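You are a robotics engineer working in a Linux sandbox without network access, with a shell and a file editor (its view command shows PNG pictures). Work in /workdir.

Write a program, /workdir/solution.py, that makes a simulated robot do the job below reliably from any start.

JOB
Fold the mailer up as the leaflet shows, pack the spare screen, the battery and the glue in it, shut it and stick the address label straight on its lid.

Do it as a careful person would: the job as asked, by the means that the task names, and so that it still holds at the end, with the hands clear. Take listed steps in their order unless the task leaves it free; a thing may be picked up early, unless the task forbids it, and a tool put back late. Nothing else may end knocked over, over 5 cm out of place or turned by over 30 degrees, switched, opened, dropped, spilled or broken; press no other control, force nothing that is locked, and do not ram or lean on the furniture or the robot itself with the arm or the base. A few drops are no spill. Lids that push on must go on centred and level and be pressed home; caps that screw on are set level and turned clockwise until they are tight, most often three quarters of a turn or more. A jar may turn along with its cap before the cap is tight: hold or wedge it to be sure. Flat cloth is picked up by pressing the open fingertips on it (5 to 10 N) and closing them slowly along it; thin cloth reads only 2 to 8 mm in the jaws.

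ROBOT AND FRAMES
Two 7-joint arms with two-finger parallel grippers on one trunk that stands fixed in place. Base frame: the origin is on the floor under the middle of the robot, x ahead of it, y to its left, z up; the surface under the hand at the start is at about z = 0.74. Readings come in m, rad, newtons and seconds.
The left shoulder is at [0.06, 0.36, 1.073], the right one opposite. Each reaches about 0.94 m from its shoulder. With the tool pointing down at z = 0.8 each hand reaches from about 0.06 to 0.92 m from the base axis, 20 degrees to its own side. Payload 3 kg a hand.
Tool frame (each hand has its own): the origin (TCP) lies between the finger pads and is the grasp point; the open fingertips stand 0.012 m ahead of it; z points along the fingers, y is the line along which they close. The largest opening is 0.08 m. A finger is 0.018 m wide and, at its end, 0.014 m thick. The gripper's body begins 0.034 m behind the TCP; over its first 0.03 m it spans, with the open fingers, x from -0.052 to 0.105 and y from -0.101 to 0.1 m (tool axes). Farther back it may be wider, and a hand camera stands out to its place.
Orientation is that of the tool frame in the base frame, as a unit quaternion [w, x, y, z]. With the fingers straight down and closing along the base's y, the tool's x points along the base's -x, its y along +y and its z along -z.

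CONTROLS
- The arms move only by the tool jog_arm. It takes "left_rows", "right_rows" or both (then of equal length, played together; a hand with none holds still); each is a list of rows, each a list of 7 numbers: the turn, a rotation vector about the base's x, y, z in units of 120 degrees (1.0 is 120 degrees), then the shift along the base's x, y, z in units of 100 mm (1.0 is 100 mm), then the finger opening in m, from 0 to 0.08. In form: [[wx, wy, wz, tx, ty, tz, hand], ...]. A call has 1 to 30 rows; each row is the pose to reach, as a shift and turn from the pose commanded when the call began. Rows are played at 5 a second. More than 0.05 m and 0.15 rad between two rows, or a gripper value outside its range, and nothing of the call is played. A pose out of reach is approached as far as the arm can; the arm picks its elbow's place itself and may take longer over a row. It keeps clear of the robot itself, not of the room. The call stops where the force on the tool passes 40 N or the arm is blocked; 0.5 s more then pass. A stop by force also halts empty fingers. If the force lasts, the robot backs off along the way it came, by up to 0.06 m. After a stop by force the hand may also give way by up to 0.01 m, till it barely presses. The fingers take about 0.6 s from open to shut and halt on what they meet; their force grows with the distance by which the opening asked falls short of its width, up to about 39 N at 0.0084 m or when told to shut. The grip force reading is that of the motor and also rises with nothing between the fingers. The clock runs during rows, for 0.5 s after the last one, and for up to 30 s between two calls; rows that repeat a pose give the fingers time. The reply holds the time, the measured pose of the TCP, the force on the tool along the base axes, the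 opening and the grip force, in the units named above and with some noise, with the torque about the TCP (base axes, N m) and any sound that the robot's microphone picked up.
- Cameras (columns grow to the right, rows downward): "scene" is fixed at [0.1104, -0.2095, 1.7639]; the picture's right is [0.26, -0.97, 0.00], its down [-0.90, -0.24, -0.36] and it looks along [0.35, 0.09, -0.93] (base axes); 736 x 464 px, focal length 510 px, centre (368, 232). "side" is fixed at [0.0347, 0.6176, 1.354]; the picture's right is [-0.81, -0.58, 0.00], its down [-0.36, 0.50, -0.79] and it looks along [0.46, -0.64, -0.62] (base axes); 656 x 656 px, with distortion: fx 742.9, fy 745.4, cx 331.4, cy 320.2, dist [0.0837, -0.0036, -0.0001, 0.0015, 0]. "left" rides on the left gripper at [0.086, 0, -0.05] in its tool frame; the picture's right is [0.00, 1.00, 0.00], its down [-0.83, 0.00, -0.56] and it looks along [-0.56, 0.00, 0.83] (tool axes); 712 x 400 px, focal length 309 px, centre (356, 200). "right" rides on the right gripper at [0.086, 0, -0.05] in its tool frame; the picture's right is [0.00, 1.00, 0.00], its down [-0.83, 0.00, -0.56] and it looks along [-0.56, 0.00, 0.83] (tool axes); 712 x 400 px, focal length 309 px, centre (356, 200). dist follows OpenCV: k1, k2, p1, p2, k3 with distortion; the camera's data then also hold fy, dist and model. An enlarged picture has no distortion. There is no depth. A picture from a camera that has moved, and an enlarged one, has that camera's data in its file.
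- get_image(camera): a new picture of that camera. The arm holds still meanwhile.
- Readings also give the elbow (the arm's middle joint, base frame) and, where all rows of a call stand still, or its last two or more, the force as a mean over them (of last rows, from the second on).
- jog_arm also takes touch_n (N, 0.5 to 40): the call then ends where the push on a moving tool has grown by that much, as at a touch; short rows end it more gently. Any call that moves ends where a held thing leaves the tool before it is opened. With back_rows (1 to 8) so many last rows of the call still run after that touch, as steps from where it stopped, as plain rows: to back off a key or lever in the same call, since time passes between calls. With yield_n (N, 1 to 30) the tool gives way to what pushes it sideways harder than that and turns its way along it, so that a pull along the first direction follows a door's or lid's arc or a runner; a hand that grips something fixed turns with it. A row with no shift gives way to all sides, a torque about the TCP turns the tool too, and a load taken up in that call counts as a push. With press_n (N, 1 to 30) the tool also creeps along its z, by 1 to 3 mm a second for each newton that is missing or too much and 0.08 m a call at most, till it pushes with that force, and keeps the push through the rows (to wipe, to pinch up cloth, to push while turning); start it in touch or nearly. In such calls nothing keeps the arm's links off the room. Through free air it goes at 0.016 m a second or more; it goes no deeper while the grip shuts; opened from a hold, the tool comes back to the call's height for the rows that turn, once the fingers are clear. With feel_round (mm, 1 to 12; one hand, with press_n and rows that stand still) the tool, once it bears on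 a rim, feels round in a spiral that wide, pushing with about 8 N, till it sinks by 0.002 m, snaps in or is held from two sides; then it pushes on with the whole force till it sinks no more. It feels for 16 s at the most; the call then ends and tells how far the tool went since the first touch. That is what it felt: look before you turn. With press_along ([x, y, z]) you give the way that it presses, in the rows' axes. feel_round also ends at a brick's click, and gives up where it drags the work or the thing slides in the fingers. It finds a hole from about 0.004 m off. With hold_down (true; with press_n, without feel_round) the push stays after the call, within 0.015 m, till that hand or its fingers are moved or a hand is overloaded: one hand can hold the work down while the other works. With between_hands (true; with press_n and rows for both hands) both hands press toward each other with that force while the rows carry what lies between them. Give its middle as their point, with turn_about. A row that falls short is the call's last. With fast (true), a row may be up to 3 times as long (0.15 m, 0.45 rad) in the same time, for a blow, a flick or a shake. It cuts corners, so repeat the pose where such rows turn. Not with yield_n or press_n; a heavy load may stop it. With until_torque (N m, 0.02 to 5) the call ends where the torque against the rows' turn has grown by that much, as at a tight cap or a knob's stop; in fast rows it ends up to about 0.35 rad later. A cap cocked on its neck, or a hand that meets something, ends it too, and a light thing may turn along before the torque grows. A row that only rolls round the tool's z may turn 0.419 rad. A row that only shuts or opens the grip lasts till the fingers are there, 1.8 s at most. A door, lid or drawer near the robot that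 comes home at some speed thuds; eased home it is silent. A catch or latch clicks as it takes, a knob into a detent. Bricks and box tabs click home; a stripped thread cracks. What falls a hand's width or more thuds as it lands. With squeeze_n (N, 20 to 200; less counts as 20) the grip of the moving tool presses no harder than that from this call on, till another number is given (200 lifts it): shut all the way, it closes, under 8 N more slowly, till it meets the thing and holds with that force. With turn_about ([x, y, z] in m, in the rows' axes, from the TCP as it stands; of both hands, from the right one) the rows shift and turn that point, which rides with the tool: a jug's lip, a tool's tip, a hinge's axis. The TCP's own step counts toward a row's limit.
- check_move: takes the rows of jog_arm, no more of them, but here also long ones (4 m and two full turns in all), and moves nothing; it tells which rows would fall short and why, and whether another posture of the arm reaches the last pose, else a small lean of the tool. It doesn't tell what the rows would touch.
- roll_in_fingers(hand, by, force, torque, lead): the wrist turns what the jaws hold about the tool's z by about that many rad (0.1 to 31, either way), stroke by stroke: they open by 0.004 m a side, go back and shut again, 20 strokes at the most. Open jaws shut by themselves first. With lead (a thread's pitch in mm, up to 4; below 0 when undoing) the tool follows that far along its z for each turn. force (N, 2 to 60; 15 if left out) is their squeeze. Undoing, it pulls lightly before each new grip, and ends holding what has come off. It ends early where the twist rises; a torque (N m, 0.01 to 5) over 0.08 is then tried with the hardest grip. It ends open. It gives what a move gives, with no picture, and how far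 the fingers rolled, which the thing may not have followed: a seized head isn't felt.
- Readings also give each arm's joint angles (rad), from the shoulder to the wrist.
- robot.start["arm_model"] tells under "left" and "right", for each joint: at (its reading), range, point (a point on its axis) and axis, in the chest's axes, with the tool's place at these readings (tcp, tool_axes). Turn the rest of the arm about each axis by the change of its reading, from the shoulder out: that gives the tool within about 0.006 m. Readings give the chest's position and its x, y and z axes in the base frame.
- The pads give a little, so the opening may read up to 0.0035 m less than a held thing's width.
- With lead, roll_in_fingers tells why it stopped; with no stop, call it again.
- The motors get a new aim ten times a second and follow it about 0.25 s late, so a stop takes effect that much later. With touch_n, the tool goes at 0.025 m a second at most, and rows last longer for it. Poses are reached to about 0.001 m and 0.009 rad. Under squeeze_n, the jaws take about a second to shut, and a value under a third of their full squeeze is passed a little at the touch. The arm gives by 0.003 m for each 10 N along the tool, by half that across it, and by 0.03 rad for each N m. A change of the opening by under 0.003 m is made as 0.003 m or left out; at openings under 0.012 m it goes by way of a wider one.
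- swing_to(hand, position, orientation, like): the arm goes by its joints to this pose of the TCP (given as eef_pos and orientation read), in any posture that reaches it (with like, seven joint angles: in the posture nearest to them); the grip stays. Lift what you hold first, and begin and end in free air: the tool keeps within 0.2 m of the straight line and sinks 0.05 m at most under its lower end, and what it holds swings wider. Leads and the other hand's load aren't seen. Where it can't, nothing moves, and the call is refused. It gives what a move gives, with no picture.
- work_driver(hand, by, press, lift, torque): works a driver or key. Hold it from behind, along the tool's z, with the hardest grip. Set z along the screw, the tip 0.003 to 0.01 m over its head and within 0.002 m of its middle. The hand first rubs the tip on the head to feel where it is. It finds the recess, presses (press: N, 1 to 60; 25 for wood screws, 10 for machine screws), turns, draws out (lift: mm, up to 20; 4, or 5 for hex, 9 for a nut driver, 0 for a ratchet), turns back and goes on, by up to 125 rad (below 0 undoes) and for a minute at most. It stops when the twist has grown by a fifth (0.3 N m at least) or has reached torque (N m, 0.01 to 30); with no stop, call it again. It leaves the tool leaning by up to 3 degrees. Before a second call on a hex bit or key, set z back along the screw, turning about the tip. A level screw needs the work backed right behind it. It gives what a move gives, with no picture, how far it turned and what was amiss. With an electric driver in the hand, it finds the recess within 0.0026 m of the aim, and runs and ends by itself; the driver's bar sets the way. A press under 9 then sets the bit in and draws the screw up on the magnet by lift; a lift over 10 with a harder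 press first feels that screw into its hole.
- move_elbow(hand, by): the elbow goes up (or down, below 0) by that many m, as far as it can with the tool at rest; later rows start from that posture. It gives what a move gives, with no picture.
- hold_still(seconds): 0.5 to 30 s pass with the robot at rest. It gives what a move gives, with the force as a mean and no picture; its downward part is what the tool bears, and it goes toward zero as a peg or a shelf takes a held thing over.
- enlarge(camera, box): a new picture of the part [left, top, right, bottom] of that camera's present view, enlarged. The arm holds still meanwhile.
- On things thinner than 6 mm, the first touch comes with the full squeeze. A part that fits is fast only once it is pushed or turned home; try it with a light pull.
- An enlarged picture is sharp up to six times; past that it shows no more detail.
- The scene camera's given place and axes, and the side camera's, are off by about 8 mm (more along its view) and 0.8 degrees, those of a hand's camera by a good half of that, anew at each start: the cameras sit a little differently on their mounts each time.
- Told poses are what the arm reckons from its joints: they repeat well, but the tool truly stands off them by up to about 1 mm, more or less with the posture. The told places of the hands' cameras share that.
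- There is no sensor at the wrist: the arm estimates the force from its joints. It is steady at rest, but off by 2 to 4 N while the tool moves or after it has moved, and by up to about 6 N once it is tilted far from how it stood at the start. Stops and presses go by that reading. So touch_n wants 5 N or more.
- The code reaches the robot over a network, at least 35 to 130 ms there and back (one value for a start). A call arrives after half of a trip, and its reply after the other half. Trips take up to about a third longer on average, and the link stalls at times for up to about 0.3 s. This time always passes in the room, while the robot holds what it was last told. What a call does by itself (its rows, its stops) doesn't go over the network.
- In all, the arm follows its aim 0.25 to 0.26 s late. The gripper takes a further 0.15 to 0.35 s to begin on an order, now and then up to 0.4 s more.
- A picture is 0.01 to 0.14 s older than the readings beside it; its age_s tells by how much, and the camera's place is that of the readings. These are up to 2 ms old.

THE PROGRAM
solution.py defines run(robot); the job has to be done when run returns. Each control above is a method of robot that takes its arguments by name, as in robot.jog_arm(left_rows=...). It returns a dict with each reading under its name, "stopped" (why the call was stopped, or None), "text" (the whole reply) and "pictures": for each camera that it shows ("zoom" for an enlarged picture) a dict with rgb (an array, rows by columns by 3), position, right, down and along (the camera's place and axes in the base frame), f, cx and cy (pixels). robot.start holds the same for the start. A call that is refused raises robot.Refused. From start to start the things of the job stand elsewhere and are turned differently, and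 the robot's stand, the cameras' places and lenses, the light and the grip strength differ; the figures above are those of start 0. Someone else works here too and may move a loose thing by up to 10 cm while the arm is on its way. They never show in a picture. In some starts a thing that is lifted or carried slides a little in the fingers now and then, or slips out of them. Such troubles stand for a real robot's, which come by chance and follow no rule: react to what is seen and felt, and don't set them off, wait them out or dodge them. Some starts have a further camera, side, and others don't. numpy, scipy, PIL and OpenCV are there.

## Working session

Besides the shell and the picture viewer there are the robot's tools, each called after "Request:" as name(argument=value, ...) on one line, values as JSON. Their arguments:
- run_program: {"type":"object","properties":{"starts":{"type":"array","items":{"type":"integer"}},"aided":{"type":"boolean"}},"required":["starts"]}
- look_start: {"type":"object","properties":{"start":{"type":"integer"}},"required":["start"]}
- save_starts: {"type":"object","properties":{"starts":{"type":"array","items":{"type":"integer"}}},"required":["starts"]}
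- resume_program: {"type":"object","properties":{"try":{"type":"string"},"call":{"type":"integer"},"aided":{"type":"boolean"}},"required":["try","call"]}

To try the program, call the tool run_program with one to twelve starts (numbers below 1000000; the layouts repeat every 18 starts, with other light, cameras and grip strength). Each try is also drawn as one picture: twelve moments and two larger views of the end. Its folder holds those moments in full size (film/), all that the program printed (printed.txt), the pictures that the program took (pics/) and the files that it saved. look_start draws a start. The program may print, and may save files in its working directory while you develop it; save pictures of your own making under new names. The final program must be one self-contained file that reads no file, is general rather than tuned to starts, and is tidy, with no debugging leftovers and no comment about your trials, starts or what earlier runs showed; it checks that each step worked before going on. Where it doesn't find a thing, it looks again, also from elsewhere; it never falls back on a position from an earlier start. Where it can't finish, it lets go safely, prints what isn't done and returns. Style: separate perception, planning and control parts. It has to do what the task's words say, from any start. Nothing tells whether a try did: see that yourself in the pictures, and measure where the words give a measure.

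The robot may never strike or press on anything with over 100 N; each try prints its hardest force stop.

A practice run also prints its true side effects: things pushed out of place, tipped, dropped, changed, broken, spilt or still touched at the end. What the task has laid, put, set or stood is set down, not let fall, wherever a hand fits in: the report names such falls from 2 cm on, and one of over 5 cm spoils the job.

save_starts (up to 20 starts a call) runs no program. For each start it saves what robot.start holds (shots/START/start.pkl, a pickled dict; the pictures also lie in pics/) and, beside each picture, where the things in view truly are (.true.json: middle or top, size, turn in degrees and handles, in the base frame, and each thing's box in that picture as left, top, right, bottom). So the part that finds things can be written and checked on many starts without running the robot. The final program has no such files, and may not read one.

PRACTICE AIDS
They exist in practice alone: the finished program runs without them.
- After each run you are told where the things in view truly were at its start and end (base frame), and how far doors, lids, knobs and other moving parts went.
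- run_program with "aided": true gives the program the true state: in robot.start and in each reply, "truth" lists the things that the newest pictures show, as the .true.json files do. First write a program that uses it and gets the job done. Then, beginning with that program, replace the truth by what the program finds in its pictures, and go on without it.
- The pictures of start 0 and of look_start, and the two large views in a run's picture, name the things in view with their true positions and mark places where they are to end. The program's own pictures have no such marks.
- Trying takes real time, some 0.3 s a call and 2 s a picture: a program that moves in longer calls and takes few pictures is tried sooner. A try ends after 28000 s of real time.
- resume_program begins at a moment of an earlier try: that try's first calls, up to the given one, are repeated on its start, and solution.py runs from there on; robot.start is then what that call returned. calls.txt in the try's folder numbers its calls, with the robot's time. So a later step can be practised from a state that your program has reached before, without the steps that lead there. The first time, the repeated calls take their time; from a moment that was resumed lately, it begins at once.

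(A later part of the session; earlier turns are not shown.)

```bash
cd /workdir; cat src/d1_layout.py src/d2_poses.py src/e_rig.py
```

```text
# ======================================================================================================
# Planning: where to work
# ======================================================================================================

SHOULDERS = {'left': vec(60, 360, 333), 'right': vec(60, -360, 333)}
OUTWARD = {'left': EY, 'right': -EY}
HAND_OUTLINE = np.array([(0, 103, 0), (0, -103, 0), (20, 60, 0), (20, -60, 0), (-20, 60, 0), (-20, -60, 0),
                         (105, 22, 0), (105, -22, 0), (-55, 22, 0), (-55, -22, 0)])


def area(*rectangles):
    return {str(bounds): Part(rectangle(*bounds), 0) for bounds in rectangles}


# The front and back walls are raised with the blank lying crosswise, so that each hand has one end of it on its
# own side; the rest is done with the front wall toward the robot. These areas hold the blank and the hands.
CROSSWISE_AREA = area((-230, 230, -55, 55), (-135, 135, -240, 270), (-60, 110, 270, 370))
SQUARE_AREA = area((-375, 375, -45, 30), (-290, 290, -110, 110), (-220, 220, 0, 190), (-130, 130, 0, 280))


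def wrist(hand, pose):
    """The wrist as seen from the shoulder."""
    return pose.tip - 219 * pose.axes[:, 2] - SHOULDERS[hand]


def reach_margin(hand, pose):
    """How far the wrist is from being too near the shoulder or too far from it."""
    span = norm(wrist(hand, pose))
    return min(span - 315, 775 - span)


def kept_from_shoulder(hand, pose, span):
    """The pose, moved outward on the level if that is needed to keep the wrist so far from the shoulder."""
    x, y, z = wrist(hand, pose)
    lack = np.sqrt(max(0, span ** 2 - z ** 2)) - np.hypot(x, y)
    return pose.moved(max(0, lack) * unit((x, y, 0)))


def hand_room(table, pose):
    return table.room(pose.tip + HAND_OUTLINE @ pose.axes.T)


def work_places(table):
    """The two places of the mailer, as the areas that the work takes up there."""
    def best(parts, yaw, footing, wish):
        turned = Thing(parts, dict(x=0, y=0, yaw=yaw))
        outline, footing = turned.outline(), turned.frame.point([footing])

        def cost(place):
            place = vec(*place, 0)
            return (10 * max(0, 20 - table.room(outline + place)) + 20 * max(0, -table.support(footing + place))
                    + norm(place - wish))

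        x, y = min(itertools.product(range(390, 680, 10), range(-120, 220, 10)), key=cost)
        return turned.but(dict(x=x, y=y))

    return best(CROSSWISE_AREA, 0, (-195, 0, 0), vec(470, -30, 0)), best(SQUARE_AREA, -90, (0, -75, 0), vec(470, 20, 0))


def offset_from(mailer, place):
    """How far the mailer is from a place; a degree counts as 3 mm."""
    return max(norm(mailer.frame.origin - place.frame.origin), 3 * abs(wrap(mailer['yaw'] - place['yaw'])))


def plan_route(mailer, place, table):
    """Frames that lead to a place: a shift to where there is room to turn, the turn and another shift."""
    start, goal = mailer.frame, place.frame
    outline = start.local(mailer.outline())[::2]
    change = wrap(goal.yaw - start.yaw)

    def route(via, change):
        stops = [vec(*start.origin[:2], start.yaw), vec(*via, start.yaw), vec(*via, start.yaw + change),
                 vec(*goal.origin[:2], start.yaw + change)]
        return [start] + [Frame(*values) for a, b in zip(stops, stops[1:])
                          for values in np.linspace(a, b, int(norm((b - a) * (1, 1, 3)) / 15) + 2)[1:]]

    def cost(frames):
        crowding = sum(max(0, 20 - table.room(frame.point(outline))) for frame in frames)
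        overhang = sum(max(0, 60 - table.support(frame.point([(0, 30, 0)]))) for frame in frames)
        return crowding + overhang + 3 * len(frames)

    vias = [start.origin[:2]] + [goal.origin[:2] + (x, y) for x in range(-120, 91, 30) for y in range(-90, 151, 30)]
    return min((route(via, change) for via in vias), key=cost)


# The flat blank is carried between two closed hands, each with its fingertips in an inside corner of the outline.
CORNER_PAIRS = [((130 * s, 50.5), (-130 * s, -50.5)) for s in (1, -1)] + [((73 * s, 208.5), (-130 * s, -50.5)) for s in (1, -1)]
SHOVES = [((130, 50.5), -EX), ((-130, 50.5), EX), ((0, -113), EY), ((0, 267.5), -EY)]
CAMERA_SIDES = (EX, EY, -EX, -EY)


def corner_pose(frame, corner, camera, z=1.7, gap=0.7):
    half = vec(9, 13.3) if camera[0] else vec(13.3, 9)
    return frame.pose((*(corner + np.sign(corner) * (half + gap)), z), EZ, camera, 0)


def corner_margins(hand, corner, camera, route, table):
    """How amply a hand can keep its fingertips in a corner, at each frame of a route."""
    poses = [corner_pose(frame, corner, camera) for frame in route]
    return np.array([min(reach_margin(hand, pose), hand_room(table, pose) - 10, table.support([pose.tip]) - 15,
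                         (pose.axes[:, 0] @ OUTWARD[hand] - cos(100)) * 200) for pose in poses])


def plan_corner_grip(route, table):
    """The corner and the camera's side for each hand that last for the longest part of the route, and that part."""
    options = []
    for pair in CORNER_PAIRS + [pair[::-1] for pair in CORNER_PAIRS]:
        apart = np.array([(frame.axes[1, :2] @ unit(np.subtract(*pair)) - cos(52)) * 200 for frame in route])
        if apart[0] < -10:
            continue
        choices = [[(corner, camera, corner_margins(hand, corner, camera, route, table)) for camera in CAMERA_SIDES]
                   for hand, corner in zip(HANDS, pair)]
        for left, right in itertools.product(*choices):
            margins = np.minimum.accumulate(np.min([apart, left[2], right[2]], axis=0))
            options.append((margins, {'left': left[:2], 'right': right[:2]}))
    for slack in (0, 10):
        margins, grip = max(options, key=lambda option: ((option[0] > -slack).sum(), np.minimum(option[0], 40).mean()))
        count = (margins > -slack).sum()
        if count >= min(5, len(route)):
            return grip, route[:count]
    return None


def plan_shove(mailer, place, table):
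    """Where two hands find no room, one pushes the blank straight on toward its middle, to where they do."""
    start, options = mailer.frame, []
    outline = start.local(mailer.outline())
    for (corner, way), length, hand, camera in itertools.product(SHOVES, (40, 60, 90), HANDS, CAMERA_SIDES):
        route = [Frame(*start.point(way * ahead)[:2], start.yaw) for ahead in range(0, length + 1, 10)]
        margin = min(corner_margins(hand, corner, camera, route, table).min(), table.support([route[-1].origin]) - 50,
                     (table.room(route[-1].point(outline)) - 5) / 3, start.point((*corner, 0)) @ OUTWARD[hand] + 50)
        if margin > -10:
            options.append((norm(route[-1].origin - place.frame.origin) - 3 * min(margin, 20), {hand: (corner, camera)}, route))
    for _, grip, route in sorted(options, key=lambda option: option[0]):
        if plan_corner_grip(plan_route(mailer.at(route[-1]), place, table), table):
            return grip, route
    raise Trouble('there is no way to get hold of the blank')


def footprint(item, fingers_too=False):
    """Points all over the ground under an item, and with that the ground that the fingers need to take it."""
    length, width = item.parts['body'].corners.max(axis=0) + (0, 28 * fingers_too)
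    return item.frame.point(list(itertools.product(np.linspace(-length, length, 9), np.linspace(-width, width, 7), [0])))


def plan_parking(item, others, busy, table):
    """A place for an item that is clear of the busy areas and from which it can be taken again."""
    chart, neighbours = table.distance_from(busy), table.distance_from(others)

    def cost(place):
        ground, pose = footprint(place), place.frame.pose((0, 0, 80), EZ, EX * np.sign(place['yaw'] - 45), 0)
        margins = (table.read(chart, ground) - 20, table.support(ground) - 12, hand_room(table, pose) - 30,
                   reach_margin('left', pose) - 20, table.read(neighbours, footprint(place, True)) - 10,
                   table.read(neighbours, ground) - 35)
        return (-20 * np.minimum(margins, 0).sum() - np.minimum(margins, 30).sum()
                + norm(place.frame.origin - item.frame.origin) / 20)

    return min((item.but(dict(x=x, y=y, yaw=yaw)) for x in range(300, 821, 20) for y in range(200, 661, 20)
                for yaw in (0, 90)), key=cost)


# ======================================================================================================
# Planning: the poses of the hands
# ======================================================================================================

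FINGER = 13.3
HOME_POSTURE = (0.2, 0.0, 0.0, 2.3, 0.0, 0.9, -1.4)


def home_pose(hand):
    return WORLD.pose(vec(450, 0, 330) + 270 * OUTWARD[hand], EZ, OUTWARD[hand], 80)


def survey_pose(hand, shift=0.0):
    return WORLD.pose(vec(380 + shift, 0, 450) + (300 + shift) * OUTWARD[hand], lean(EX, 10), -EX, 80)


def look_pose(hand, mailer, ahead=0):
    """High beside the mailer, with the camera looking in at it."""
    middle = np.clip(mailer.frame.point((0, 25, 0)), (400, -80, 0), (600, 170, 0))
    return WORLD.pose(middle + 175 * OUTWARD[hand] + vec(ahead, 0, 300), EZ, OUTWARD[hand], 80)


def jaw(frame, point, tilt, opening, out=EX, camera=-EY, inner=False, forward=0):
    """Jaws that close along `out` and lean that way. The point is the tip of the outer finger's pad, or with
    `inner` that of the inner finger's back."""
    nod = turn(EX, forward)
    across = nod @ (out * cos(tilt) - EZ * sin(tilt))
    distance = -opening / 2 - FINGER if inner else opening / 2
    return frame.pose(vec(*point) - across * distance, nod @ lean(out, tilt), nod @ camera, opening)


def nose(frame, point, out, tilt=0):
    """Both fingertips side by side, with their inner edges at the point."""
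    across = out * cos(tilt) - EZ * sin(tilt)
    return frame.pose(vec(*point) + 8.5 * across, lean(out, tilt), across, 60)


def fingertip(frame, point, up, camera, opening, along, ahead):
    """A hand with a given spot of its tips at the point: `ahead` toward the camera and `along` the jaws."""
    up = unit(up)
    camera = unit(camera - up * (up @ camera))
    return frame.pose(vec(*point) - camera * ahead - np.cross(up, camera) * along, up, camera, opening)


class EndWalls:
    """The front wall is worked by the right hand; the tuck flap, and the back wall by way of it, by the left."""

    def __init__(self, mailer):
        self.mailer, self.frame = mailer, mailer.frame.side('left')

    def front(self, y, z, tilt=2.5):
        return jaw(self.frame, (22, y, z), tilt, 80, -EY, EX)

    def back(self, y, z, tilt=2.5):
        return jaw(self.frame, (0, y, z), tilt, 80, EY, -EX)

    def front_stop(self, y, z):
        return nose(self.frame, (0, y, z), -EY)

    def back_stop(self, y, z):
        return nose(self.frame, (0, y, z), EY)

    def hold(self, z):
        return Side(self.mailer, 'left').hold_flat(z)

    @staticmethod
    def level(z):
        """The lean that keeps the idle finger just over the card while the working one is at height z."""
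        return max(-10, np.degrees(np.arcsin((3.5 - z) / (80 if z < 3.5 else 93))))

    def front_lift(self, angle, squeeze):
        z = 0.5 + (64 - squeeze) * sin(angle)
        return self.front(-46 - (67 - squeeze) * cos(angle), z, self.level(z))

    def tuck_lift(self, angle, squeeze):
        z = 0.5 + (59 - squeeze) * sin(angle)
        return self.back(205.5 + (62 - squeeze) * cos(angle), z - 3.5, self.level(z))

    def front_fold(self, angle):
        """Nearly upright while the wall is low, so as not to lift the mailer by it."""
        tilt = np.interp(angle, (70, 115), (8, 28))
        edge, slope = BLANK.but({'front': angle}).spot('front', 0, -113, 0), max(angle, 90 - tilt)
        return nose(self.frame, (0, edge[1] + 10 * cos(slope), max(5, edge[2] - 10 * sin(slope))), -EY, tilt)

    def back_fold(self, angle):
        give = np.clip(0.8 * angle, 0, 8)
        angles = {'back': angle, 'lid': give, 'tuck': self.mailer['tuck'] + 0.35 * give}
        edge, slope = BLANK.but(angles).spot('tuck', 0, 267.5, 0), max(sum(angles.values()), 68)
        return nose(self.frame, (0, edge[1] - 12 * cos(slope), max(8, edge[2] - 12 * sin(slope))), EY, 22)

    def back_press(self, angle, radius=55):
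        """On the outer face of the back wall, or further out on the lid."""
        return nose(self.frame, BLANK.but({'back': angle}).spot('back', 0, 49 + radius, 0), EY, 22)


class Side:
    """The poses in which a hand works on its own side of the mailer. x leads outward on that side."""
    # Ways of the fingers: x and z, then the lean and the opening, then y or the lean toward the robot.
    BACK_EAR_SWEEP = ((140, 45, 30), (125, 33, 30), (112, 22, 31), (100, 16, 33), (86, 14, 35), (73, 14, 37), (64, 19, 38), (54, 29, 38))
    SCOOP_FROM_TABLE = ((225, 12, 19, 0, -3), (219, 24, 27, 0, -3), (209, 39, 35, 0, -5), (194, 52, 42, 0, -8))
    SCOOP_OVER = ((178, 64, 45, 0), (157, 76, 45, 25), (132, 86, 45, 50))
    WALL_UP = ((148, 43, 45, 50), (122, 44, 45, 50), (105, 46, 45, 50), (91, 48, 45, 48))
    LINING_DOWN = ((91, 47, 30, 43, 3), (90.5, 48, 15, 39, 6), (90.3, 50, 3, 36, 8))
    BACKING = ((91, 50, 55, 50),)
    BACKING_OFF = ((125, 72, 45, 50), (200, 130, 20, 50))
    # The wing's angle, and the place of the fingertips along the lid's x and z.
    WING_STROKE = np.array([(-15, 117, -31.4), (0, 117, -19.4), (10, 119.3, -7.9), (20, 119, 3), (30, 116.9, 12.4),
                            (50, 110.1, 25.9), (70, 97.2, 36.7), (90, 82.7, 41.5), (110, 65.8, 40), (130, 53.8, 34.2),
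                            (150, 45.5, 26.9), (160, 41.7, 21.6)])

    def __init__(self, mailer, hand):
        self.mailer, self.frame = mailer, mailer.frame.side(hand)

    def shift(self, pose, *by):
        return self.frame.shift(pose, *by)

    def hold_flat(self, z):
        """Over the lining of a side wall that still lies flat."""
        return nose(self.frame, (178, 0, z + 17 * sin(15)), EX, 15)

    def on_ear(self, wall, angle, radius, height):
        """A point on the outer face of an ear."""
        shape = BLANK.but({wall: min(self.mailer[wall], 88), f'right {wall} ear': angle})
        return shape.spot(f'right {wall} ear', 85 + radius, (49 + height) * (1 if wall == 'back' else -1), 0)

    def front_ear(self, angle):
        radius, height, forward, ahead = (np.interp(angle, (15, 60, 80, 105, 150), values) for values in (
            (36, 36, 34, 31, 34), (19, 22, 26, 32, 32), (0.33, 0.33, 0.3, 0.15, 0), (-8.5, -8.5, -8.5, 8.5, 8.5)))
        return fingertip(self.frame, self.on_ear('front', angle, radius, height), vec(0.42, -forward, 1), -EY, 0, -FINGER, ahead)

    def back_ear(self, angle):
        """Between the open jaws, for the hand's body to stay in front of the wing."""
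        return fingertip(self.frame, self.on_ear('back', angle, 37, 22), vec(0.58, -0.1, 1), EX, 80, 40, -8.5)

    def back_ear_sweep(self, *point):
        return fingertip(self.frame, point, vec(0.4, -0.55, 1), -EY, 0, -FINGER, 0)

    def at_end(self, x, z, tilt=4, opening=54):
        """The outer finger's pad at the tab on the end of the lining."""
        return jaw(self.frame, (x, -3, z), tilt, opening)

    def lining_lift(self, angle, squeeze):
        return self.at_end(156.5 + (66.5 - squeeze) * cos(angle), (66.5 - squeeze) * sin(angle) - 1)

    def scoop(self, x, z, tilt, opening, y=-12):
        return jaw(self.frame, (x, y, z), tilt, opening, inner=True)

    def claw(self, x, z, tilt, opening, forward=0):
        """The outer finger stands the wall up while the inner one turns the lining down."""
        return jaw(self.frame, (x, -12, z), tilt, opening, forward=forward)

    def pinch(self, z, opening):
        return self.claw(85 + opening / 2, z, 0, opening, 8)

    def tuck_grip(self, opening, lift=0, slant=0, **angles):
        shape = BLANK.but({name: angles.get(name, self.mailer[name]) for name in ('back', 'lid', 'tuck')})
        up = shape.placed()['tuck'][0] @ heading(90 - slant)
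        return self.frame.pose(shape.spot('tuck', 65 * sin(slant), 243.5 + lift, CARD / 2), up, EX, opening)

    def wing_push(self, angle):
        shape = BLANK.but({'back': 90, 'lid': self.mailer['lid']})
        axes = shape.placed()['lid'][0]
        x, z = (np.interp(angle, self.WING_STROKE[:, 0], self.WING_STROKE[:, k]) for k in (1, 2))
        return self.frame.pose(shape.spot('lid', x, 171, z), axes @ lean(EX, 62), axes @ lean(-EX, 28), 0)

    def rim_hold(self, depth):
        return self.frame.pose(vec(90, 0, 68) - lean(EX, 42) * depth, lean(EX, 42), EX, 60)

    def label_pin(self, z):
        return fingertip(self.frame, (0, 30, z), vec(0.6, 0.35, 1), EY, 0, -FINGER, 8.5)


def over_box(frame, x, y, z, opening):
    return frame.pose((x, y, z), EZ, -EX, opening)


def lid_swing(frame, lid, tuck, back=0):
    """The front finger's back on the tuck flap: it swings the lid over and keeps the flap turned in."""
    point = BLANK.but({'back': 90, 'lid': lid, 'tuck': tuck}).spot('tuck', 0, 251.5 - FINGER * (lid + tuck >= 90), -back)
    return over_box(frame, -5, point[1] + 25 + FINGER * (lid + tuck < 90), point[2], 50)


class Grasp(namedtuple('Grasp', 'way offset pitch')):
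    """Across an item, 7 mm deep, with the camera toward one of its ends and the fingers `offset` that way."""

    def pose(self, item, lift, opening):
        height = item.get('z', 0) + item.parts['body'].height - 7 + lift
        return item.frame.pose((self.way * self.offset, 0, height), lean(EX * self.way, self.pitch), EX * self.way, opening)


def plan_grasp(item, offset, table, pitches=(0, 15, -15, 28, -28)):
    def cost(grasp):
        pose = grasp.pose(item, 0, 0)
        strain = max(0, -pose.axes[:, 0] @ unit(vec(-0.3, 1, 0)))
        return (max(0, 10 - reach_margin('left', pose)) + max(0, 5 - hand_room(table, pose)) / 2 + 100 * strain
                + abs(grasp.pitch) / 10)

    return min((Grasp(way, offset, pitch) for way in (1, -1) for pitch in pitches), key=cost)


# The items are stacked in this order. They are held near one end and tilted, for the hand to stay clear of the walls.
Stowage = namedtuple('Stowage', 'floor roll pitch offset')
STOWAGE = {'spare screen': Stowage(3, 0, 22, 54), 'battery': Stowage(19, 3, 12, 30), 'glue': Stowage(35, 5, 0, 0)}


def stow_pose(frame, name, opening, lift=0):
    floor, roll, pitch, offset = STOWAGE[name]
    axes, half = turn(EX, roll) @ turn(EY, pitch), vec(*ITEM_SIZES[name]) / 2
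    middle = vec(0, 0, floor + 0.5 + lift + abs(axes[2]) @ half)
    return frame.pose(middle + axes @ vec(-offset, 0, half[2] - 7), axes[:, 2], -axes[:, 0], opening)


def label_grip(frame, y, z, opening):
    return frame.pose((0, y, z), vec(0, -cos(35), sin(35)), EX, opening)


# ======================================================================================================
# Control: the arms
# ======================================================================================================

class Rig:
    """Moves the hands through poses and takes pictures."""
    TIP_AHEAD = 12.0
    MAX_ROWS = 30
    GIVE = vec(0.15, 0.15, 0.3)     # mm for each newton, along the tool's axes

    def __init__(self, robot):
        self.robot = robot
        self.reply = robot.hold_still(seconds=0.5)
        self.aim = {hand: self.measured(hand) for hand in HANDS}

    def measured(self, hand):
        w, x, y, z = self.reply[hand + '_orientation']
        axes = Rotation.from_quat([x, y, z, w]).as_matrix()
        tcp = (np.array(self.reply[hand + '_eef_pos']) - TABLE_TOP) * 1000
        return Pose(tcp + self.TIP_AHEAD * axes[:, 2], axes, np.clip(self.reply[hand + '_opening'] * 1000, 0, 80))

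    def force(self, hand):
        return np.array(self.reply[hand + '_contact_force'])

    def joints(self, hand):
        return list(self.reply[hand + '_joint angles'])

    def tcp(self, pose):
        return pose.tip - self.TIP_AHEAD * pose.axes[:, 2]

    def rows(self, hand, path):
        start = self.aim[hand]
        return [[*map(float, turn_between(start.axes, pose.axes) / 120),
                 *map(float, (self.tcp(pose) - self.tcp(start)) / 100), float(pose.opening) / 1000] for pose in path]

    def sampled(self, hand, poses, step):
        """The way through the poses, cut into pieces that are short enough for one row each."""
        path, last = [], self.aim[hand]
        for pose in poses:
            spin = turn_between(last.axes, pose.axes)
            count = max(1, int(np.ceil(max(norm(pose.tip - last.tip) / step, norm(spin) / 7) - 1e-9)))
            span = min(335, norm(wrist(hand, last)), norm(wrist(hand, pose)))
            path += [kept_from_shoulder(hand, Pose(last.tip + (pose.tip - last.tip) * part, turn(spin, part) @ last.axes, pose.opening), span)
                     for part in np.linspace(0, 1, count + 1)[1:]]
            last = pose
        return path

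    def move(self, step=32, carrying=False, **named):
        """Takes a list of poses for either hand or both, and options of jog_arm. Tells whether a click was heard."""
        paths = {hand: self.sampled(hand, named.pop(hand), step) for hand in HANDS if hand in named}
        count = max(map(len, paths.values()))
        paths = {hand: path + path[-1:] * (count - len(path)) for hand, path in paths.items()}
        clicked, interruptions = False, 0
        while any(paths.values()):
            rows = {hand + '_rows': self.rows(hand, path[:self.MAX_ROWS]) for hand, path in paths.items()}
            self.reply = self.call(self.robot.jog_arm, **rows, **named)
            clicked |= 'click' in self.reply['text']
            short = max(norm(self.measured(hand).tip - path[:self.MAX_ROWS][-1].tip) for hand, path in paths.items())
            stopped = self.reply['stopped'] or ('out of reach' in self.reply['text'] and short > 8 and 'out of reach')
            if stopped:
                paths = self.after_stop(paths)
                interruptions += 1
                if carrying or 'left the tool' not in stopped or interruptions > 4:
                    raise Trouble('a move was cut short: ' + stopped)
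                continue
            for hand, path in paths.items():
                self.aim[hand] = path[:self.MAX_ROWS][-1]
                paths[hand] = path[self.MAX_ROWS:]
        return clicked

    def call(self, control, **arguments):
        try:
            return control(**arguments)
        except self.robot.Refused as refusal:
            raise Trouble(f'a call was refused: {refusal}') from refusal

    def after_stop(self, paths):
        """Reckons the aims from where the hands stand and how they are loaded. Returns what is left of the paths."""
        for hand in paths:
            here = self.measured(hand)
            self.aim[hand] = here.moved(-here.axes @ (self.GIVE * (self.force(hand) @ here.axes)))
        done = min(range(min(self.MAX_ROWS, *map(len, paths.values()))),
                   key=lambda i: sum(norm(path[i].tip - self.aim[hand].tip) for hand, path in paths.items()))
        return {hand: path[done:] for hand, path in paths.items()}

    def go(self, hand, *poses, **options):
        return self.move(**{hand: list(poses)}, **options)

    def feel(self, hand, *poses, **options):
        """Moves gently, till the hand touches something. Returns how far short of the last pose it has stopped."""
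        with contextlib.suppress(Trouble):
            self.go(hand, *poses, touch_n=8, step=5, **options)
        return norm(self.aim[hand].tip - poses[-1].tip)

    def swing(self, hand, pose, like):
        """Goes to a pose by the joints, in the posture nearest to `like`."""
        x, y, z, w = map(float, Rotation.from_matrix(pose.axes).as_quat())
        self.reply = self.call(self.robot.swing_to, hand=hand, position=list(map(float, self.tcp(pose) / 1000 + TABLE_TOP)),
                               orientation=[w, x, y, z], like=list(like))
        self.aim[hand] = self.measured(hand) if self.reply['stopped'] else pose.opened(self.aim[hand].opening)

    def set_jaws(self, hand, opening, **options):
        self.go(hand, self.aim[hand].opened(opening), **options)

    def wait(self, seconds):
        self.reply = self.robot.hold_still(seconds=seconds)

    def picture(self, camera):
        return self.robot.get_image(camera=camera)['pictures'][camera]
```

```bash
cd /workdir; cat src/f_job.py
```

```text
# ======================================================================================================
# Control: the job
# ======================================================================================================

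CREASE_TIME = 15
HOVER = 150


class Job:
    def __init__(self, robot):
        self.rig = Rig(robot)
        self.cameras = {hand: Camera() for hand in HANDS}
        self.mailer = self.label = self.table = self.crosswise = self.square = None
        self.items, self.views, self.unsure = {}, [], []

    # ---- Looking

    def view(self, hand):
        return View(self.rig.picture(hand), self.cameras[hand], self.rig.measured(hand))

    def travel(self, **poses):
        """Brings the hands straight up, then to the poses."""
        rig = self.rig
        rig.move(**{hand: [rig.aim[hand].moved(EZ * max(0, min(pose.tip[2], 260) - rig.aim[hand].tip[2])), pose]
                    for hand, pose in poses.items()})

    def go_home(self, *hands):
        """The arms' postures drift as they work, so every step begins from the same one."""
        rig = self.rig
        with contextlib.suppress(Trouble):
            self.travel(**{hand: rig.aim[hand].moved(EZ * max(0, 280 - rig.aim[hand].tip[2])).opened(80) for hand in hands})
        for hand in hands:
            try:
                rig.swing(hand, home_pose(hand), HOME_POSTURE)
            except Trouble:
                with contextlib.suppress(Trouble):
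                    rig.go(hand, home_pose(hand))
                rig.swing(hand, home_pose(hand), HOME_POSTURE)

    def look_from(self, poses):
        self.travel(**poses)
        return [self.view(hand) for hand in poses]

    def look(self):
        """Finds the mailer again, with the angles of the creases that have been worked since the last look."""
        self.go_home(*HANDS)
        for shift in ((0, 0, 0), (-50, 0, 60), (50, 0, 60)):
            self.views = []
            for ahead in (-110, 110):
                poses = {hand: look_pose(hand, self.mailer, ahead * SIGN[hand]).moved(vec(*shift)) for hand in HANDS}
                self.views += self.look_from(poses)
            mailer, share = track(self.mailer, self.views, self.unsure)
            if share > 0.3:
                self.mailer, self.unsure = mailer, []
                self.travel(**{hand: home_pose(hand) for hand in HANDS})
                return
        raise Trouble('the mailer is not to be seen')

    def expect(self, name, angle, low, high):
        """Notes how a crease should stand after the step at hand, and the span in which it is to be looked for."""
        self.expect_one_of([{name: angle}] + [{name: other} for other in range(low, high + 1, 5)])

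    def expect_one_of(self, options):
        self.mailer = self.mailer.but(options[0])
        self.unsure.append(options)

    def survey(self):
        """Finds everything, and learns from the blank how the cameras sit on the hands."""
        views = []
        for shift in (0, 80, -60):
            views += self.look_from({hand: survey_pose(hand, shift) for hand in HANDS})
            blank = find_blank(views)
            if blank is None:
                continue
            views += self.look_from({hand: look_pose(hand, blank) for hand in HANDS})
            self.mailer, share = refine(blank, views, dict(x=20, y=20, yaw=5), cameras=list(self.cameras.values()))
            self.items = {name: find_item(name, views) for name in ITEM_SIZES}
            self.label = find_label(views)
            if share > 0.6 and None not in (self.label, *self.items.values()):
                self.table = Table(views, [self.mailer, *self.items.values()], Thing(FEEDER, self.label))
                self.crosswise, self.square = work_places(self.table)
                return
        raise Trouble('not all of the things are to be seen')

    # ---- Making room

    def make_room(self):
        """Sets aside the items that lie where the blank or the hands will go."""
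        busy = [self.crosswise, self.square]
        for start, place in ((self.mailer, self.crosswise), (self.mailer.but(self.crosswise), self.square)):
            shape = start if place is self.crosswise else Thing(area((-230, 230, -70, 110)), start)
            busy += map(shape.at, plan_route(shape, place, self.table))
        chart = self.table.distance_from(busy)
        for _ in range(8):
            in_the_way = [name for name, item in self.items.items() if self.table.read(chart, item.outline()) < 12]
            if not in_the_way:
                return
            self.attempt(self.set_aside, max(in_the_way, key=lambda name: self.items[name]['y']), busy)
        raise Trouble('the items could not be moved out of the way')

    def set_aside(self, name, busy):
        rig, others = self.rig, [item for other, item in self.items.items() if other != name]
        place = plan_parking(self.items[name], others, busy, self.table)
        pitch = self.take(name, 0).pitch
        grasp = plan_grasp(place, 0, self.table, [pitch])
        self.carry(name, grasp.pose(place, 28, 0))
        rig.feel('left', grasp.pose(place, 0.5, 0), carrying=True)
        self.let_go(name, ITEM_SIZES[name][1] + 12)
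        rig.go('left', rig.aim['left'].moved(HOVER * EZ).opened(80))
        self.locate(name)

    # ---- Handling the items

    def locate(self, name):
        """Finds an item again, near where it was or else anywhere. Returns how far it has moved."""
        item = self.items[name]
        seen = find_item(name, [self.view('left')], item.frame.origin)
        for shift in (0, 80, -60):
            if seen is None:
                seen = find_item(name, self.look_from({hand: survey_pose(hand, shift) for hand in HANDS}))
        if seen is None:
            raise Trouble(f'the {name} is not to be seen')
        self.items[name] = seen.but({'yaw': item['yaw'] + wrap(seen['yaw'] - item['yaw'], 180)})
        return offset_from(self.items[name], item)

    def holds(self, name):
        return -6 < self.rig.measured('left').opening - ITEM_SIZES[name][1] < 3

    def take(self, name, offset):
        """Comes down on an item in stages, looking at each, for someone may move it meanwhile."""
        rig, opening = self.rig, min(80, ITEM_SIZES[name][1] + 24)
        for _ in range(6):
            grasp = plan_grasp(self.items[name], offset, self.table)
            self.go_home('left')
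            self.travel(left=grasp.pose(self.items[name], HOVER, 80))
            if self.locate(name) > 30:
                continue
            rig.go('left', grasp.pose(self.items[name], 70, 80))
            if self.locate(name) > 15:
                continue
            rig.go('left', grasp.pose(self.items[name], 22, opening))
            if rig.feel('left', grasp.pose(self.items[name], 0, opening)) < 3:
                rig.set_jaws('left', 0, squeeze_n=20)
                if self.holds(name):
                    self.carry(name, rig.aim['left'].moved(28 * EZ))
                    return grasp
                rig.set_jaws('left', opening)
        raise Trouble(f'the {name} could not be picked up')

    def carry(self, name, *poses):
        try:
            self.rig.go('left', *poses, carrying=True)
            if not self.holds(name):
                raise Trouble(f'the {name} has slipped')
        finally:
            self.items[name] = self.items[name].but(dict(zip('xy', self.rig.aim['left'].tip)))

    def let_go(self, name, opening):
        self.rig.set_jaws('left', opening)
        self.rig.wait(0.5)

    # ---- Moving the mailer

    def bring_to(self, place, tolerance=25):
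        for _ in range(8):
            if offset_from(self.mailer, place) < tolerance:
                return
            self.attempt(self.carry_by_tuck if self.mailer['back'] > 50 else self.carry_by_corners, place)
            self.look()
        raise Trouble('the mailer could not be brought to its place')

    def carry_by_corners(self, place):
        grip, route = (plan_corner_grip(plan_route(self.mailer, place, self.table), self.table)
                       or plan_shove(self.mailer, place, self.table))

        def move(frames, *levels, step=32):
            self.rig.move(step=step, **{hand: [corner_pose(frame, *grip[hand], *level) for frame in frames for level in levels]
                                        for hand in grip})

        move(route[:1], (120, 8), (12, 8))
        move(route[:1], (1.7, 7), (1.7, 0.7), step=4)
        for stretch in np.array_split(route, len(route) // 10 + 1):
            move(stretch, (1.7, 0.7), step=16)
            self.mailer = self.mailer.at(stretch[-1])
        move(route[-1:], (2, 4), (20, 6), (100, 6))

    def carry_by_tuck(self, place):
        route = plan_route(self.mailer, place, self.table)
        rig, plans = self.rig, [Side(self.mailer.at(frame), 'right') for frame in route]
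        rig.go('right', plans[0].tuck_grip(60, 80), plans[0].tuck_grip(60))
        rig.go('right', plans[0].tuck_grip(0), squeeze_n=200)
        rig.go('right', *[plan.tuck_grip(0) for plan in plans], step=16)
        self.mailer = self.mailer.at(route[-1])
        rig.go('right', plans[-1].tuck_grip(60))
        rig.go('right', plans[-1].tuck_grip(60, 80))

    # ---- Front and back walls

    def crease_front(self):
        """Lifts the front wall off the table by friction, pushing on its edge against the other hand."""
        rig, plan = self.rig, EndWalls(self.mailer)
        rig.move(left=[plan.back_stop(270, 130), plan.back_stop(270, 6)],
                 right=[plan.front(-125, 130, 20), plan.front(-121, 8)])
        rig.go('left', plan.back_stop(270, -4), step=3)
        rig.go('right', plan.front(-117.5, 0.7), plan.front(-101, 0.7), step=3)
        self.expect('front', 15, 0, 60)
        rig.go('right', *[plan.front_lift(*at) for at in ((4, 12), (8, 12), (13, 12), (18, 11), (24, 10), (30, 10),
                                                          (37, 10), (44, 10), (50, 10))])
        rig.go('right', *[plan.front_lift(*at) for at in ((45, 2), (33, -3), (20, -6))], plan.front(-125, 20, 10), step=20)
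        rig.move(left=[plan.back_stop(275, 40)], right=[plan.front(-128, 60, 10)])

    def crease_tuck(self):
        rig, plan = self.rig, EndWalls(self.mailer)
        rig.move(left=[plan.back(285, 130, 15), plan.back(275, 8)],
                 right=[plan.front_stop(-125, 130), plan.front_stop(-116, 6)])
        rig.go('right', plan.front_stop(-111, 4))
        rig.go('left', plan.back(270, 0.5), plan.back(264, 0), plan.back(253, -3), step=3)
        self.expect('tuck', 15, 0, 60)
        self.expect('front', self.mailer['front'], 0, 60)
        rig.go('left', *[plan.tuck_lift(*at) for at in ((4, 14), (8, 14), (13, 14), (18, 13), (24, 12), (30, 11),
                                                        (37, 10), (44, 9))])
        rig.go('left', *[plan.tuck_lift(*at) for at in ((42, 2), (33, -3), (20, -6))], plan.back(280, 20, 10), step=20)
        rig.move(left=[plan.back(280, 60, 10)], right=[plan.front_stop(-125, 40)])

    def press_wall_down(self, hand, wall, pose_at):
        """Card springs back by two fifths, so a wall that is to stand upright is pressed nearly flat."""
        self.expect(wall, 90, 0, 110)
        self.expect_one_of([{f'{side} {wall} ear': -angle for side in HANDS} for angle in (20, 40, 0)])
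        for angle, seconds in ((148, 3), (155, CREASE_TIME)):
            self.rig.go(hand, pose_at(angle), step=2)
            self.rig.wait(seconds)

    def fold_back(self):
        """Swings the back wall over with the lid as the lever, then slides down the lid to press on the wall."""
        rig, plan = self.rig, EndWalls(self.mailer)
        start = self.mailer['back'] - 2
        outside = plan.frame.shift(plan.back_fold(start), 0, 15, 0)
        rig.move(left=[outside.moved(100 * EZ), outside], right=[plan.hold(150), plan.hold(8)])
        rig.go('right', plan.hold(-5), step=3)
        self.expect('lid', 3, -10, 20)
        rig.go('left', *map(plan.back_fold, np.linspace(start, 118, 22)))
        rig.go('left', *[plan.back_press(128, radius) for radius in (150, 100, 55)], step=15)
        self.press_wall_down('left', 'back', plan.back_press)
        rig.go('left', *[plan.back_press(*at) for at in ((145,), (120,), (118, 100), (116, 150))],
               *map(plan.back_fold, (110, 95, 80)), step=20)
        rig.move(left=[plan.frame.shift(plan.back_fold(80), 0, 60, 40)], right=[plan.hold(60)])

    def fold_front(self):
        rig, plan = self.rig, EndWalls(self.mailer)
        start = min(self.mailer['front'], 85) - 3
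        outside = plan.frame.shift(plan.front_fold(start), 0, -12, 0)
        rig.move(left=[plan.hold(260), plan.hold(8)], right=[outside.moved(100 * EZ), outside])
        rig.go('left', plan.hold(-5), step=3)
        rig.go('right', *map(plan.front_fold, np.linspace(start, 135, 22)))
        self.press_wall_down('right', 'front', plan.front_fold)
        rig.go('right', *map(plan.front_fold, range(155, 70, -10)))
        rig.move(left=[plan.hold(60)], right=[rig.aim['right'].moved(60 * EZ)])

    # ---- Ears

    def hold_down(self, hand):
        plan = Side(self.mailer, hand)
        self.rig.go(hand, plan.hold_flat(110), plan.hold_flat(8))
        self.rig.go(hand, plan.hold_flat(-4), step=3)

    def fold_front_ear(self, hand):
        rig, plan = self.rig, Side(self.mailer, hand)
        self.hold_down(OTHER[hand])
        start = min(self.mailer[hand + ' front ear'], 20) - 20
        rig.go(hand, plan.shift(plan.front_ear(start), 0, -20, 90), plan.front_ear(start))
        self.expect(hand + ' front ear', 87, -40, 95)
        self.expect('front', 80, 70, 90)
        rig.go(hand, *map(plan.front_ear, np.linspace(start, 152, 20)), step=12)
        rig.wait(CREASE_TIME)
        rig.go(hand, *map(plan.front_ear, range(135, 59, -15)), plan.shift(plan.front_ear(60), 40, 0, 40), step=20)

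    def fold_back_ear(self, hand):
        """The wing leaves little room, so the ear is first bent half way and then swept in from the front."""
        rig, plan = self.rig, Side(self.mailer, hand)
        self.hold_down(OTHER[hand])
        start = min(self.mailer[hand + ' back ear'], 10) - 10
        behind = plan.back_ear(start)
        rig.go(hand, plan.shift(behind, 70, 0, 130), plan.shift(behind, 55, 0, 45), plan.shift(behind, 30, 3, 3), behind)
        self.expect(hand + ' back ear', 86, -40, 95)
        self.expect(hand + ' front ear', -29, -40, 95)
        self.expect('back', 80, 70, 90)
        rig.go(hand, *map(plan.back_ear, np.linspace(start, 64, 12)), step=12)
        rig.wait(12)
        sweep = [plan.back_ear_sweep(*point) for point in plan.BACK_EAR_SWEEP]
        rig.go(hand, *map(plan.back_ear, (50, 35, 20)), plan.shift(plan.back_ear(20), 40, 0, 20), step=20)
        rig.go(hand, plan.back_ear_sweep(175, 45, 45), sweep[0])
        rig.go(hand, *sweep[1:], step=12)
        rig.wait(CREASE_TIME)
        rig.go(hand, *sweep[-2:1:-1], plan.back_ear_sweep(150, 20, 60), plan.back_ear_sweep(190, 10, 120), step=20)

    def straighten_front(self):
        """A crease has some play, and folding the ears leaves the wall at the low end of it."""
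        rig, plan = self.rig, EndWalls(self.mailer)
        outside = plan.front_fold(self.mailer['front'] - 15)
        self.hold_down('left')
        rig.go('right', outside.moved(100 * EZ), outside)
        self.expect('front', 89, 70, 95)
        rig.go('right', plan.front_fold(85), plan.front_fold(95), plan.front_fold(95), plan.front_fold(85), outside, step=4)

    def straighten_back(self):
        rig, plan = self.rig, EndWalls(self.mailer)
        outside = plan.back_fold(self.mailer['back'] - 20)
        self.hold_down('right')
        rig.go('left', outside.moved(60 * EZ), outside)
        self.expect('back', 89, 70, 95)
        self.expect('lid', 3, -10, 20)
        rig.go('left', *map(plan.back_fold, (75, 85, 95, 95, 85, 75)), outside, step=12)

    # ---- Side walls

    def both(self, poses, **options):
        """Moves both hands alike, each on its own side."""
        self.rig.move(**{hand: poses(Side(self.mailer, hand)) for hand in HANDS}, **options)

    def crease_linings(self):
        """Lifts both linings off the table by friction, between the two hands."""
        self.both(lambda plan: [plan.at_end(235, 120), plan.at_end(233, 8)])
        self.both(lambda plan: [plan.at_end(228, 0.6), plan.at_end(224, 0.3), plan.at_end(217.5, -1)], step=3)
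        for hand in HANDS:
            self.expect(hand + ' lining', 20, 0, 50)
        self.both(lambda plan: [plan.lining_lift(angle, 6) for angle in (3, 7, 11, 16, 21, 26, 31, 36, 41, 46, 51)])
        self.both(lambda plan: [plan.lining_lift(45, 0), plan.lining_lift(35, -3), plan.lining_lift(20, -7),
                                plan.at_end(245, 30, 10, 22)], step=20)

    def raise_sides(self, hands):
        """Gets under the linings, curls them over and stands the walls up."""
        plans = {hand: Side(self.mailer, hand) for hand in hands}
        approach, lift = {}, {}
        for hand, plan in plans.items():
            flat = self.mailer[hand + ' wall'] < 25
            way = plan.SCOOP_FROM_TABLE if flat else ((190, 75, 42, 0),)
            above = [(245, 130, 19, 0, -3), (245, 50, 19, 0, -3)] if flat else [(205, 130, 25, 0)]
            approach[hand] = [plan.scoop(*at) for at in (*above, way[0])]
            lift[hand] = [plan.scoop(*at) for at in way + plan.SCOOP_OVER] + [plan.claw(*at) for at in plan.WALL_UP]
        self.rig.move(**approach)
        for hand in hands:
            self.expect_one_of([side_angles(hand, *angles) for angles in SIDE_STATES])
        self.rig.move(**lift, step=12)

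    def press_lining_home(self, hand):
        """Pinches the doubled wall and presses on its rim with the palm, till the tab clicks into the floor."""
        rig, plan = self.rig, Side(self.mailer, hand)
        clicked = rig.go(hand, plan.pinch(40, 24), plan.pinch(31, 6), plan.pinch(22, 6), step=8)
        for _ in range(5):
            rig.go(hand, plan.pinch(22, 9))
            clicked |= rig.go(hand, plan.pinch(17, 9), plan.pinch(14, 9), step=3)
            if clicked:
                break
            rig.go(hand, plan.pinch(22, 9))
            rig.go(hand, plan.pinch(22, 4))
        rig.go(hand, plan.pinch(28, 9), plan.claw(100, 30, 0, 30, 8), plan.claw(100, 60, 0, 50, 8))

    def locked(self, hand):
        return min(self.mailer[f'{hand} {panel}'] for panel in ('wall', 'rim', 'lining')) > 78

    def lock_sides(self):
        """One hand after the other rolls its lining down, while the other hand backs the mailer up."""
        rig = self.rig
        plans = {hand: Side(self.mailer, hand) for hand in HANDS}
        loose = [hand for hand in ('right', 'left') if not self.locked(hand)]
        for hand in set(HANDS) - set(loose):
            rig.go(hand, *[plans[hand].claw(*at) for at in plans[hand].BACKING_OFF[::-1] + plans[hand].BACKING])
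        self.raise_sides(loose)
        for hand in loose:
            plan, other = plans[hand], plans[OTHER[hand]]
            rig.go(OTHER[hand], *[other.claw(*at) for at in other.BACKING], step=12)
            rig.go(hand, *[plan.claw(*at) for at in (plan.WALL_UP[-1], *plan.LINING_DOWN)], step=8)
            self.press_lining_home(hand)
            rig.go(hand, plan.claw(100, 60, 30, 50, 4))
        self.both(lambda plan: [plan.claw(*at) for at in plan.BACKING_OFF])

    # ---- Lid

    def hold_wall(self, hand):
        """Straddles a side wall and rests the palm on its rim."""
        plan = Side(self.mailer, hand)
        self.rig.go(hand, plan.shift(plan.pinch(200, 24), 60, -20, 0), plan.pinch(110, 24), plan.pinch(30, 24))
        self.rig.go(hand, plan.pinch(18, 18), plan.pinch(18, 9), step=4)

    def release_wall(self, hand):
        plan = Side(self.mailer, hand)
        self.rig.go(hand, plan.pinch(18, 24), plan.pinch(30, 24), plan.pinch(120, 24))

    def fold_tuck(self):
        """Bends the lid back out of the way, and the tuck flap forward against it."""
        rig, plan = self.rig, Side(self.mailer, 'left')
        lid, tuck = self.mailer['lid'], self.mailer['tuck']

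        def grip(angle, opening, lift=0):
            return plan.tuck_grip(opening, lift, 38, back=90, lid=angle, tuck=max(tuck, -angle))

        self.hold_wall('right')
        rig.go('left', grip(lid, 60, 70), grip(lid, 60))
        rig.go('left', grip(lid, 0), squeeze_n=200)
        self.expect_one_of([{'lid': -angle, 'tuck': max(angle - 3, tuck)} for angle in (64, *range(0, 81, 5))])
        rig.go('left', *[grip(angle, 0) for angle in np.linspace(lid, -105, 25)])
        rig.wait(CREASE_TIME)
        rig.go('left', *[grip(angle, 0) for angle in range(-100, -64, 5)])
        rig.go('left', grip(-65, 60))
        rig.go('left', grip(-65, 60, 70))
        self.release_wall('right')

    def fold_wing(self, hand):
        rig, plan = self.rig, Side(self.mailer, hand)
        self.hold_wall(OTHER[hand])
        under = plan.wing_push(-15)
        rig.go(hand, plan.shift(under, 50, -10, 100), plan.shift(under, 40, 0, 0), under)
        self.expect(hand + ' wing', 92, 0, 110)
        rig.go(hand, *map(plan.wing_push, range(0, 161, 8)))
        rig.wait(CREASE_TIME)
        rig.go(hand, *map(plan.wing_push, range(150, 59, -10)), plan.shift(plan.wing_push(60), 60, 0, 60))
        self.release_wall(OTHER[hand])

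    def shut_lid(self):
        rig, frame, right = self.rig, self.mailer.frame, Side(self.mailer, 'right')
        start = min(self.mailer['lid'], 50)
        behind = lid_swing(frame, start, self.mailer['tuck'], 20)
        rig.go('right', right.rim_hold(-70), right.rim_hold(-10))
        rig.go('right', right.rim_hold(6), step=3)
        rig.go('left', frame.shift(behind, -150, 0, 80), frame.shift(behind, 0, 0, 50), behind)
        self.expect_one_of([{'lid': 91, 'tuck': 88}] + [{'lid': angle, 'tuck': 70} for angle in range(-60, 90, 10)])
        lids, tucks = (-63, -45, -20, 0, 25, 45, 53, 60), (61, 80, 90, 95, 105, 115, 118, 115)
        rig.go('left', *[lid_swing(frame, lid, np.interp(lid, lids, tucks)) for lid in np.linspace(start, 60, 36)[1:]], step=12)
        rig.go('left', *[over_box(frame, -5, y, z, 50) for y, z in ((-15, 85), (-18, 76), (-20, 70), (-20, 67))], step=6)
        rig.go('left', over_box(frame, -5, -16, 72, 50), over_box(frame, -5, -14, 72, 10), step=2)
        rig.go('left', over_box(frame, -5, -26, 70, 0), over_box(frame, -5, -26, 64, 0), step=2)
        rig.wait(CREASE_TIME)
        rig.move(left=[over_box(frame, -5, -26, 120, 0)], right=[right.rim_hold(-70)])

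    # ---- Packing

    def pack(self, name):
        rig, frame, offset = self.rig, self.mailer.frame, STOWAGE[name].offset
        self.take(name, offset)
        self.carry(name, over_box(frame, -260, 0, 50, 0), over_box(frame, -230, 0, 115, 0),
                   over_box(frame, -offset, 0, 115, 0), stow_pose(frame, name, 0, 30))
        rig.feel('left', stow_pose(frame, name, 0), carrying=True)
        self.let_go(name, ITEM_SIZES[name][1] + 3)
        rig.go('left', rig.aim['left'].moved(30 * EZ), over_box(frame, 0, 0, 135, 80))
        self.view('left')
        rig.go('left', over_box(frame, -220, 0, 135, 80))

    # ---- Label

    def stick_label(self):
        rig, feeder, frame, left = self.rig, self.label.frame, self.mailer.frame, Side(self.mailer, 'left')
        rig.go('right', *[label_grip(feeder, *at, 24) for at in ((-80, 200), (-60, 90), (-31, 79.5))])
        rig.go('right', label_grip(feeder, -31, 79.5, 0), squeeze_n=200)
        rig.wait(0.5)
        rig.go('right', *[label_grip(feeder, *at, 0) for at in ((-30, 85), (-26, 100), (-18, 120), (-15, 140), (-25, 170))], step=5)
        self.view('right')
        rig.go('right', label_grip(frame, -13, 170, 0), label_grip(frame, -13, 125, 0))
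        rig.go('right', *[label_grip(frame, *at, 0) for at in ((-14, 112), (-23, 98), (-29, 80))], step=3)
        rig.go('left', left.shift(left.label_pin(150), 80, 0, 0), left.label_pin(85))
        rig.go('left', left.label_pin(62), step=3)
        rig.go('right', label_grip(frame, -26.7, 83.3, 8), step=3)
        rig.wait(0.5)
        rig.go('right', label_grip(frame, -50, 83, 8), step=3)
        rig.go('right', label_grip(frame, -70, 100, 8), label_grip(frame, -70, 170, 8))
        rig.go('left', left.label_pin(90), left.shift(left.label_pin(150), 150, 0, 0))

    # ---- The whole

    def withdraw(self):
        """Lets go, and draws the hands back along their fingers and up."""
        for hand in HANDS:
            with contextlib.suppress(Trouble):
                here = self.rig.aim[hand]
                here = here.opened(min(80, here.opening + 16))
                back = here.moved(-45 * here.axes[:, 2])
                self.rig.go(hand, here, here, back, back.moved(max(0, 160 - back.tip[2]) * EZ), step=15)

    def attempt(self, action, *details):
        try:
            action(*details)
        except Trouble as trouble:
            print('Drawing back, as', trouble)
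            self.withdraw()

    def achieve(self, what, place, done, action, *details, tries=4):
        """Repeats an action till a look shows that it has worked."""
        for _ in range(tries):
            if done():
                return
            self.bring_to(place)
            self.attempt(action, *details)
            self.look()
        if not done():
            raise Trouble(what)

    def folded(self, least, *names):
        return lambda: all(self.mailer[name] > least for name in names)

    def run(self):
        self.survey()
        self.make_room()
        self.look()
        self.fold()
        self.finish()

    def fold(self):
        if self.mailer['back'] < 60:
            self.bring_to(self.crosswise, 12)
        self.achieve('front', self.crosswise, self.folded(9, 'front'), self.crease_front)
        self.achieve('tuck', self.crosswise, self.folded(9, 'tuck'), self.crease_tuck)
        self.achieve('back up', self.crosswise, self.folded(75, 'back'), self.fold_back)
        self.achieve('front up', self.crosswise, self.folded(75, 'front'), self.fold_front)
        self.bring_to(self.square, 12)
        for hand in HANDS:
            self.achieve('ear', self.square, self.folded(60, hand + ' back ear'), self.fold_back_ear, hand)
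            self.achieve('ear', self.square, self.folded(60, hand + ' front ear'), self.fold_front_ear, hand)
        self.achieve('linings', self.square, self.folded(10, 'left lining', 'right lining'), self.crease_linings)
        self.achieve('F', self.square, self.folded(87, 'front'), self.straighten_front)
        self.achieve('B', self.square, self.folded(87, 'back'), self.straighten_back)
        self.achieve('sides', self.square, lambda: all(map(self.locked, HANDS)), self.lock_sides)
        self.achieve('tuck', self.square, self.folded(45, 'tuck'), self.fold_tuck)
        for hand in HANDS:
            self.achieve('wing', self.square, self.folded(75, hand + ' wing'), self.fold_wing, hand)

    def finish(self):
        for name in STOWAGE:
            self.pack(name)
        self.look()
        self.achieve('lid', self.square, self.folded(85, 'lid'), self.shut_lid)
        self.stick_label()
        self.look()


def run(robot):
    Job(robot).run()
```

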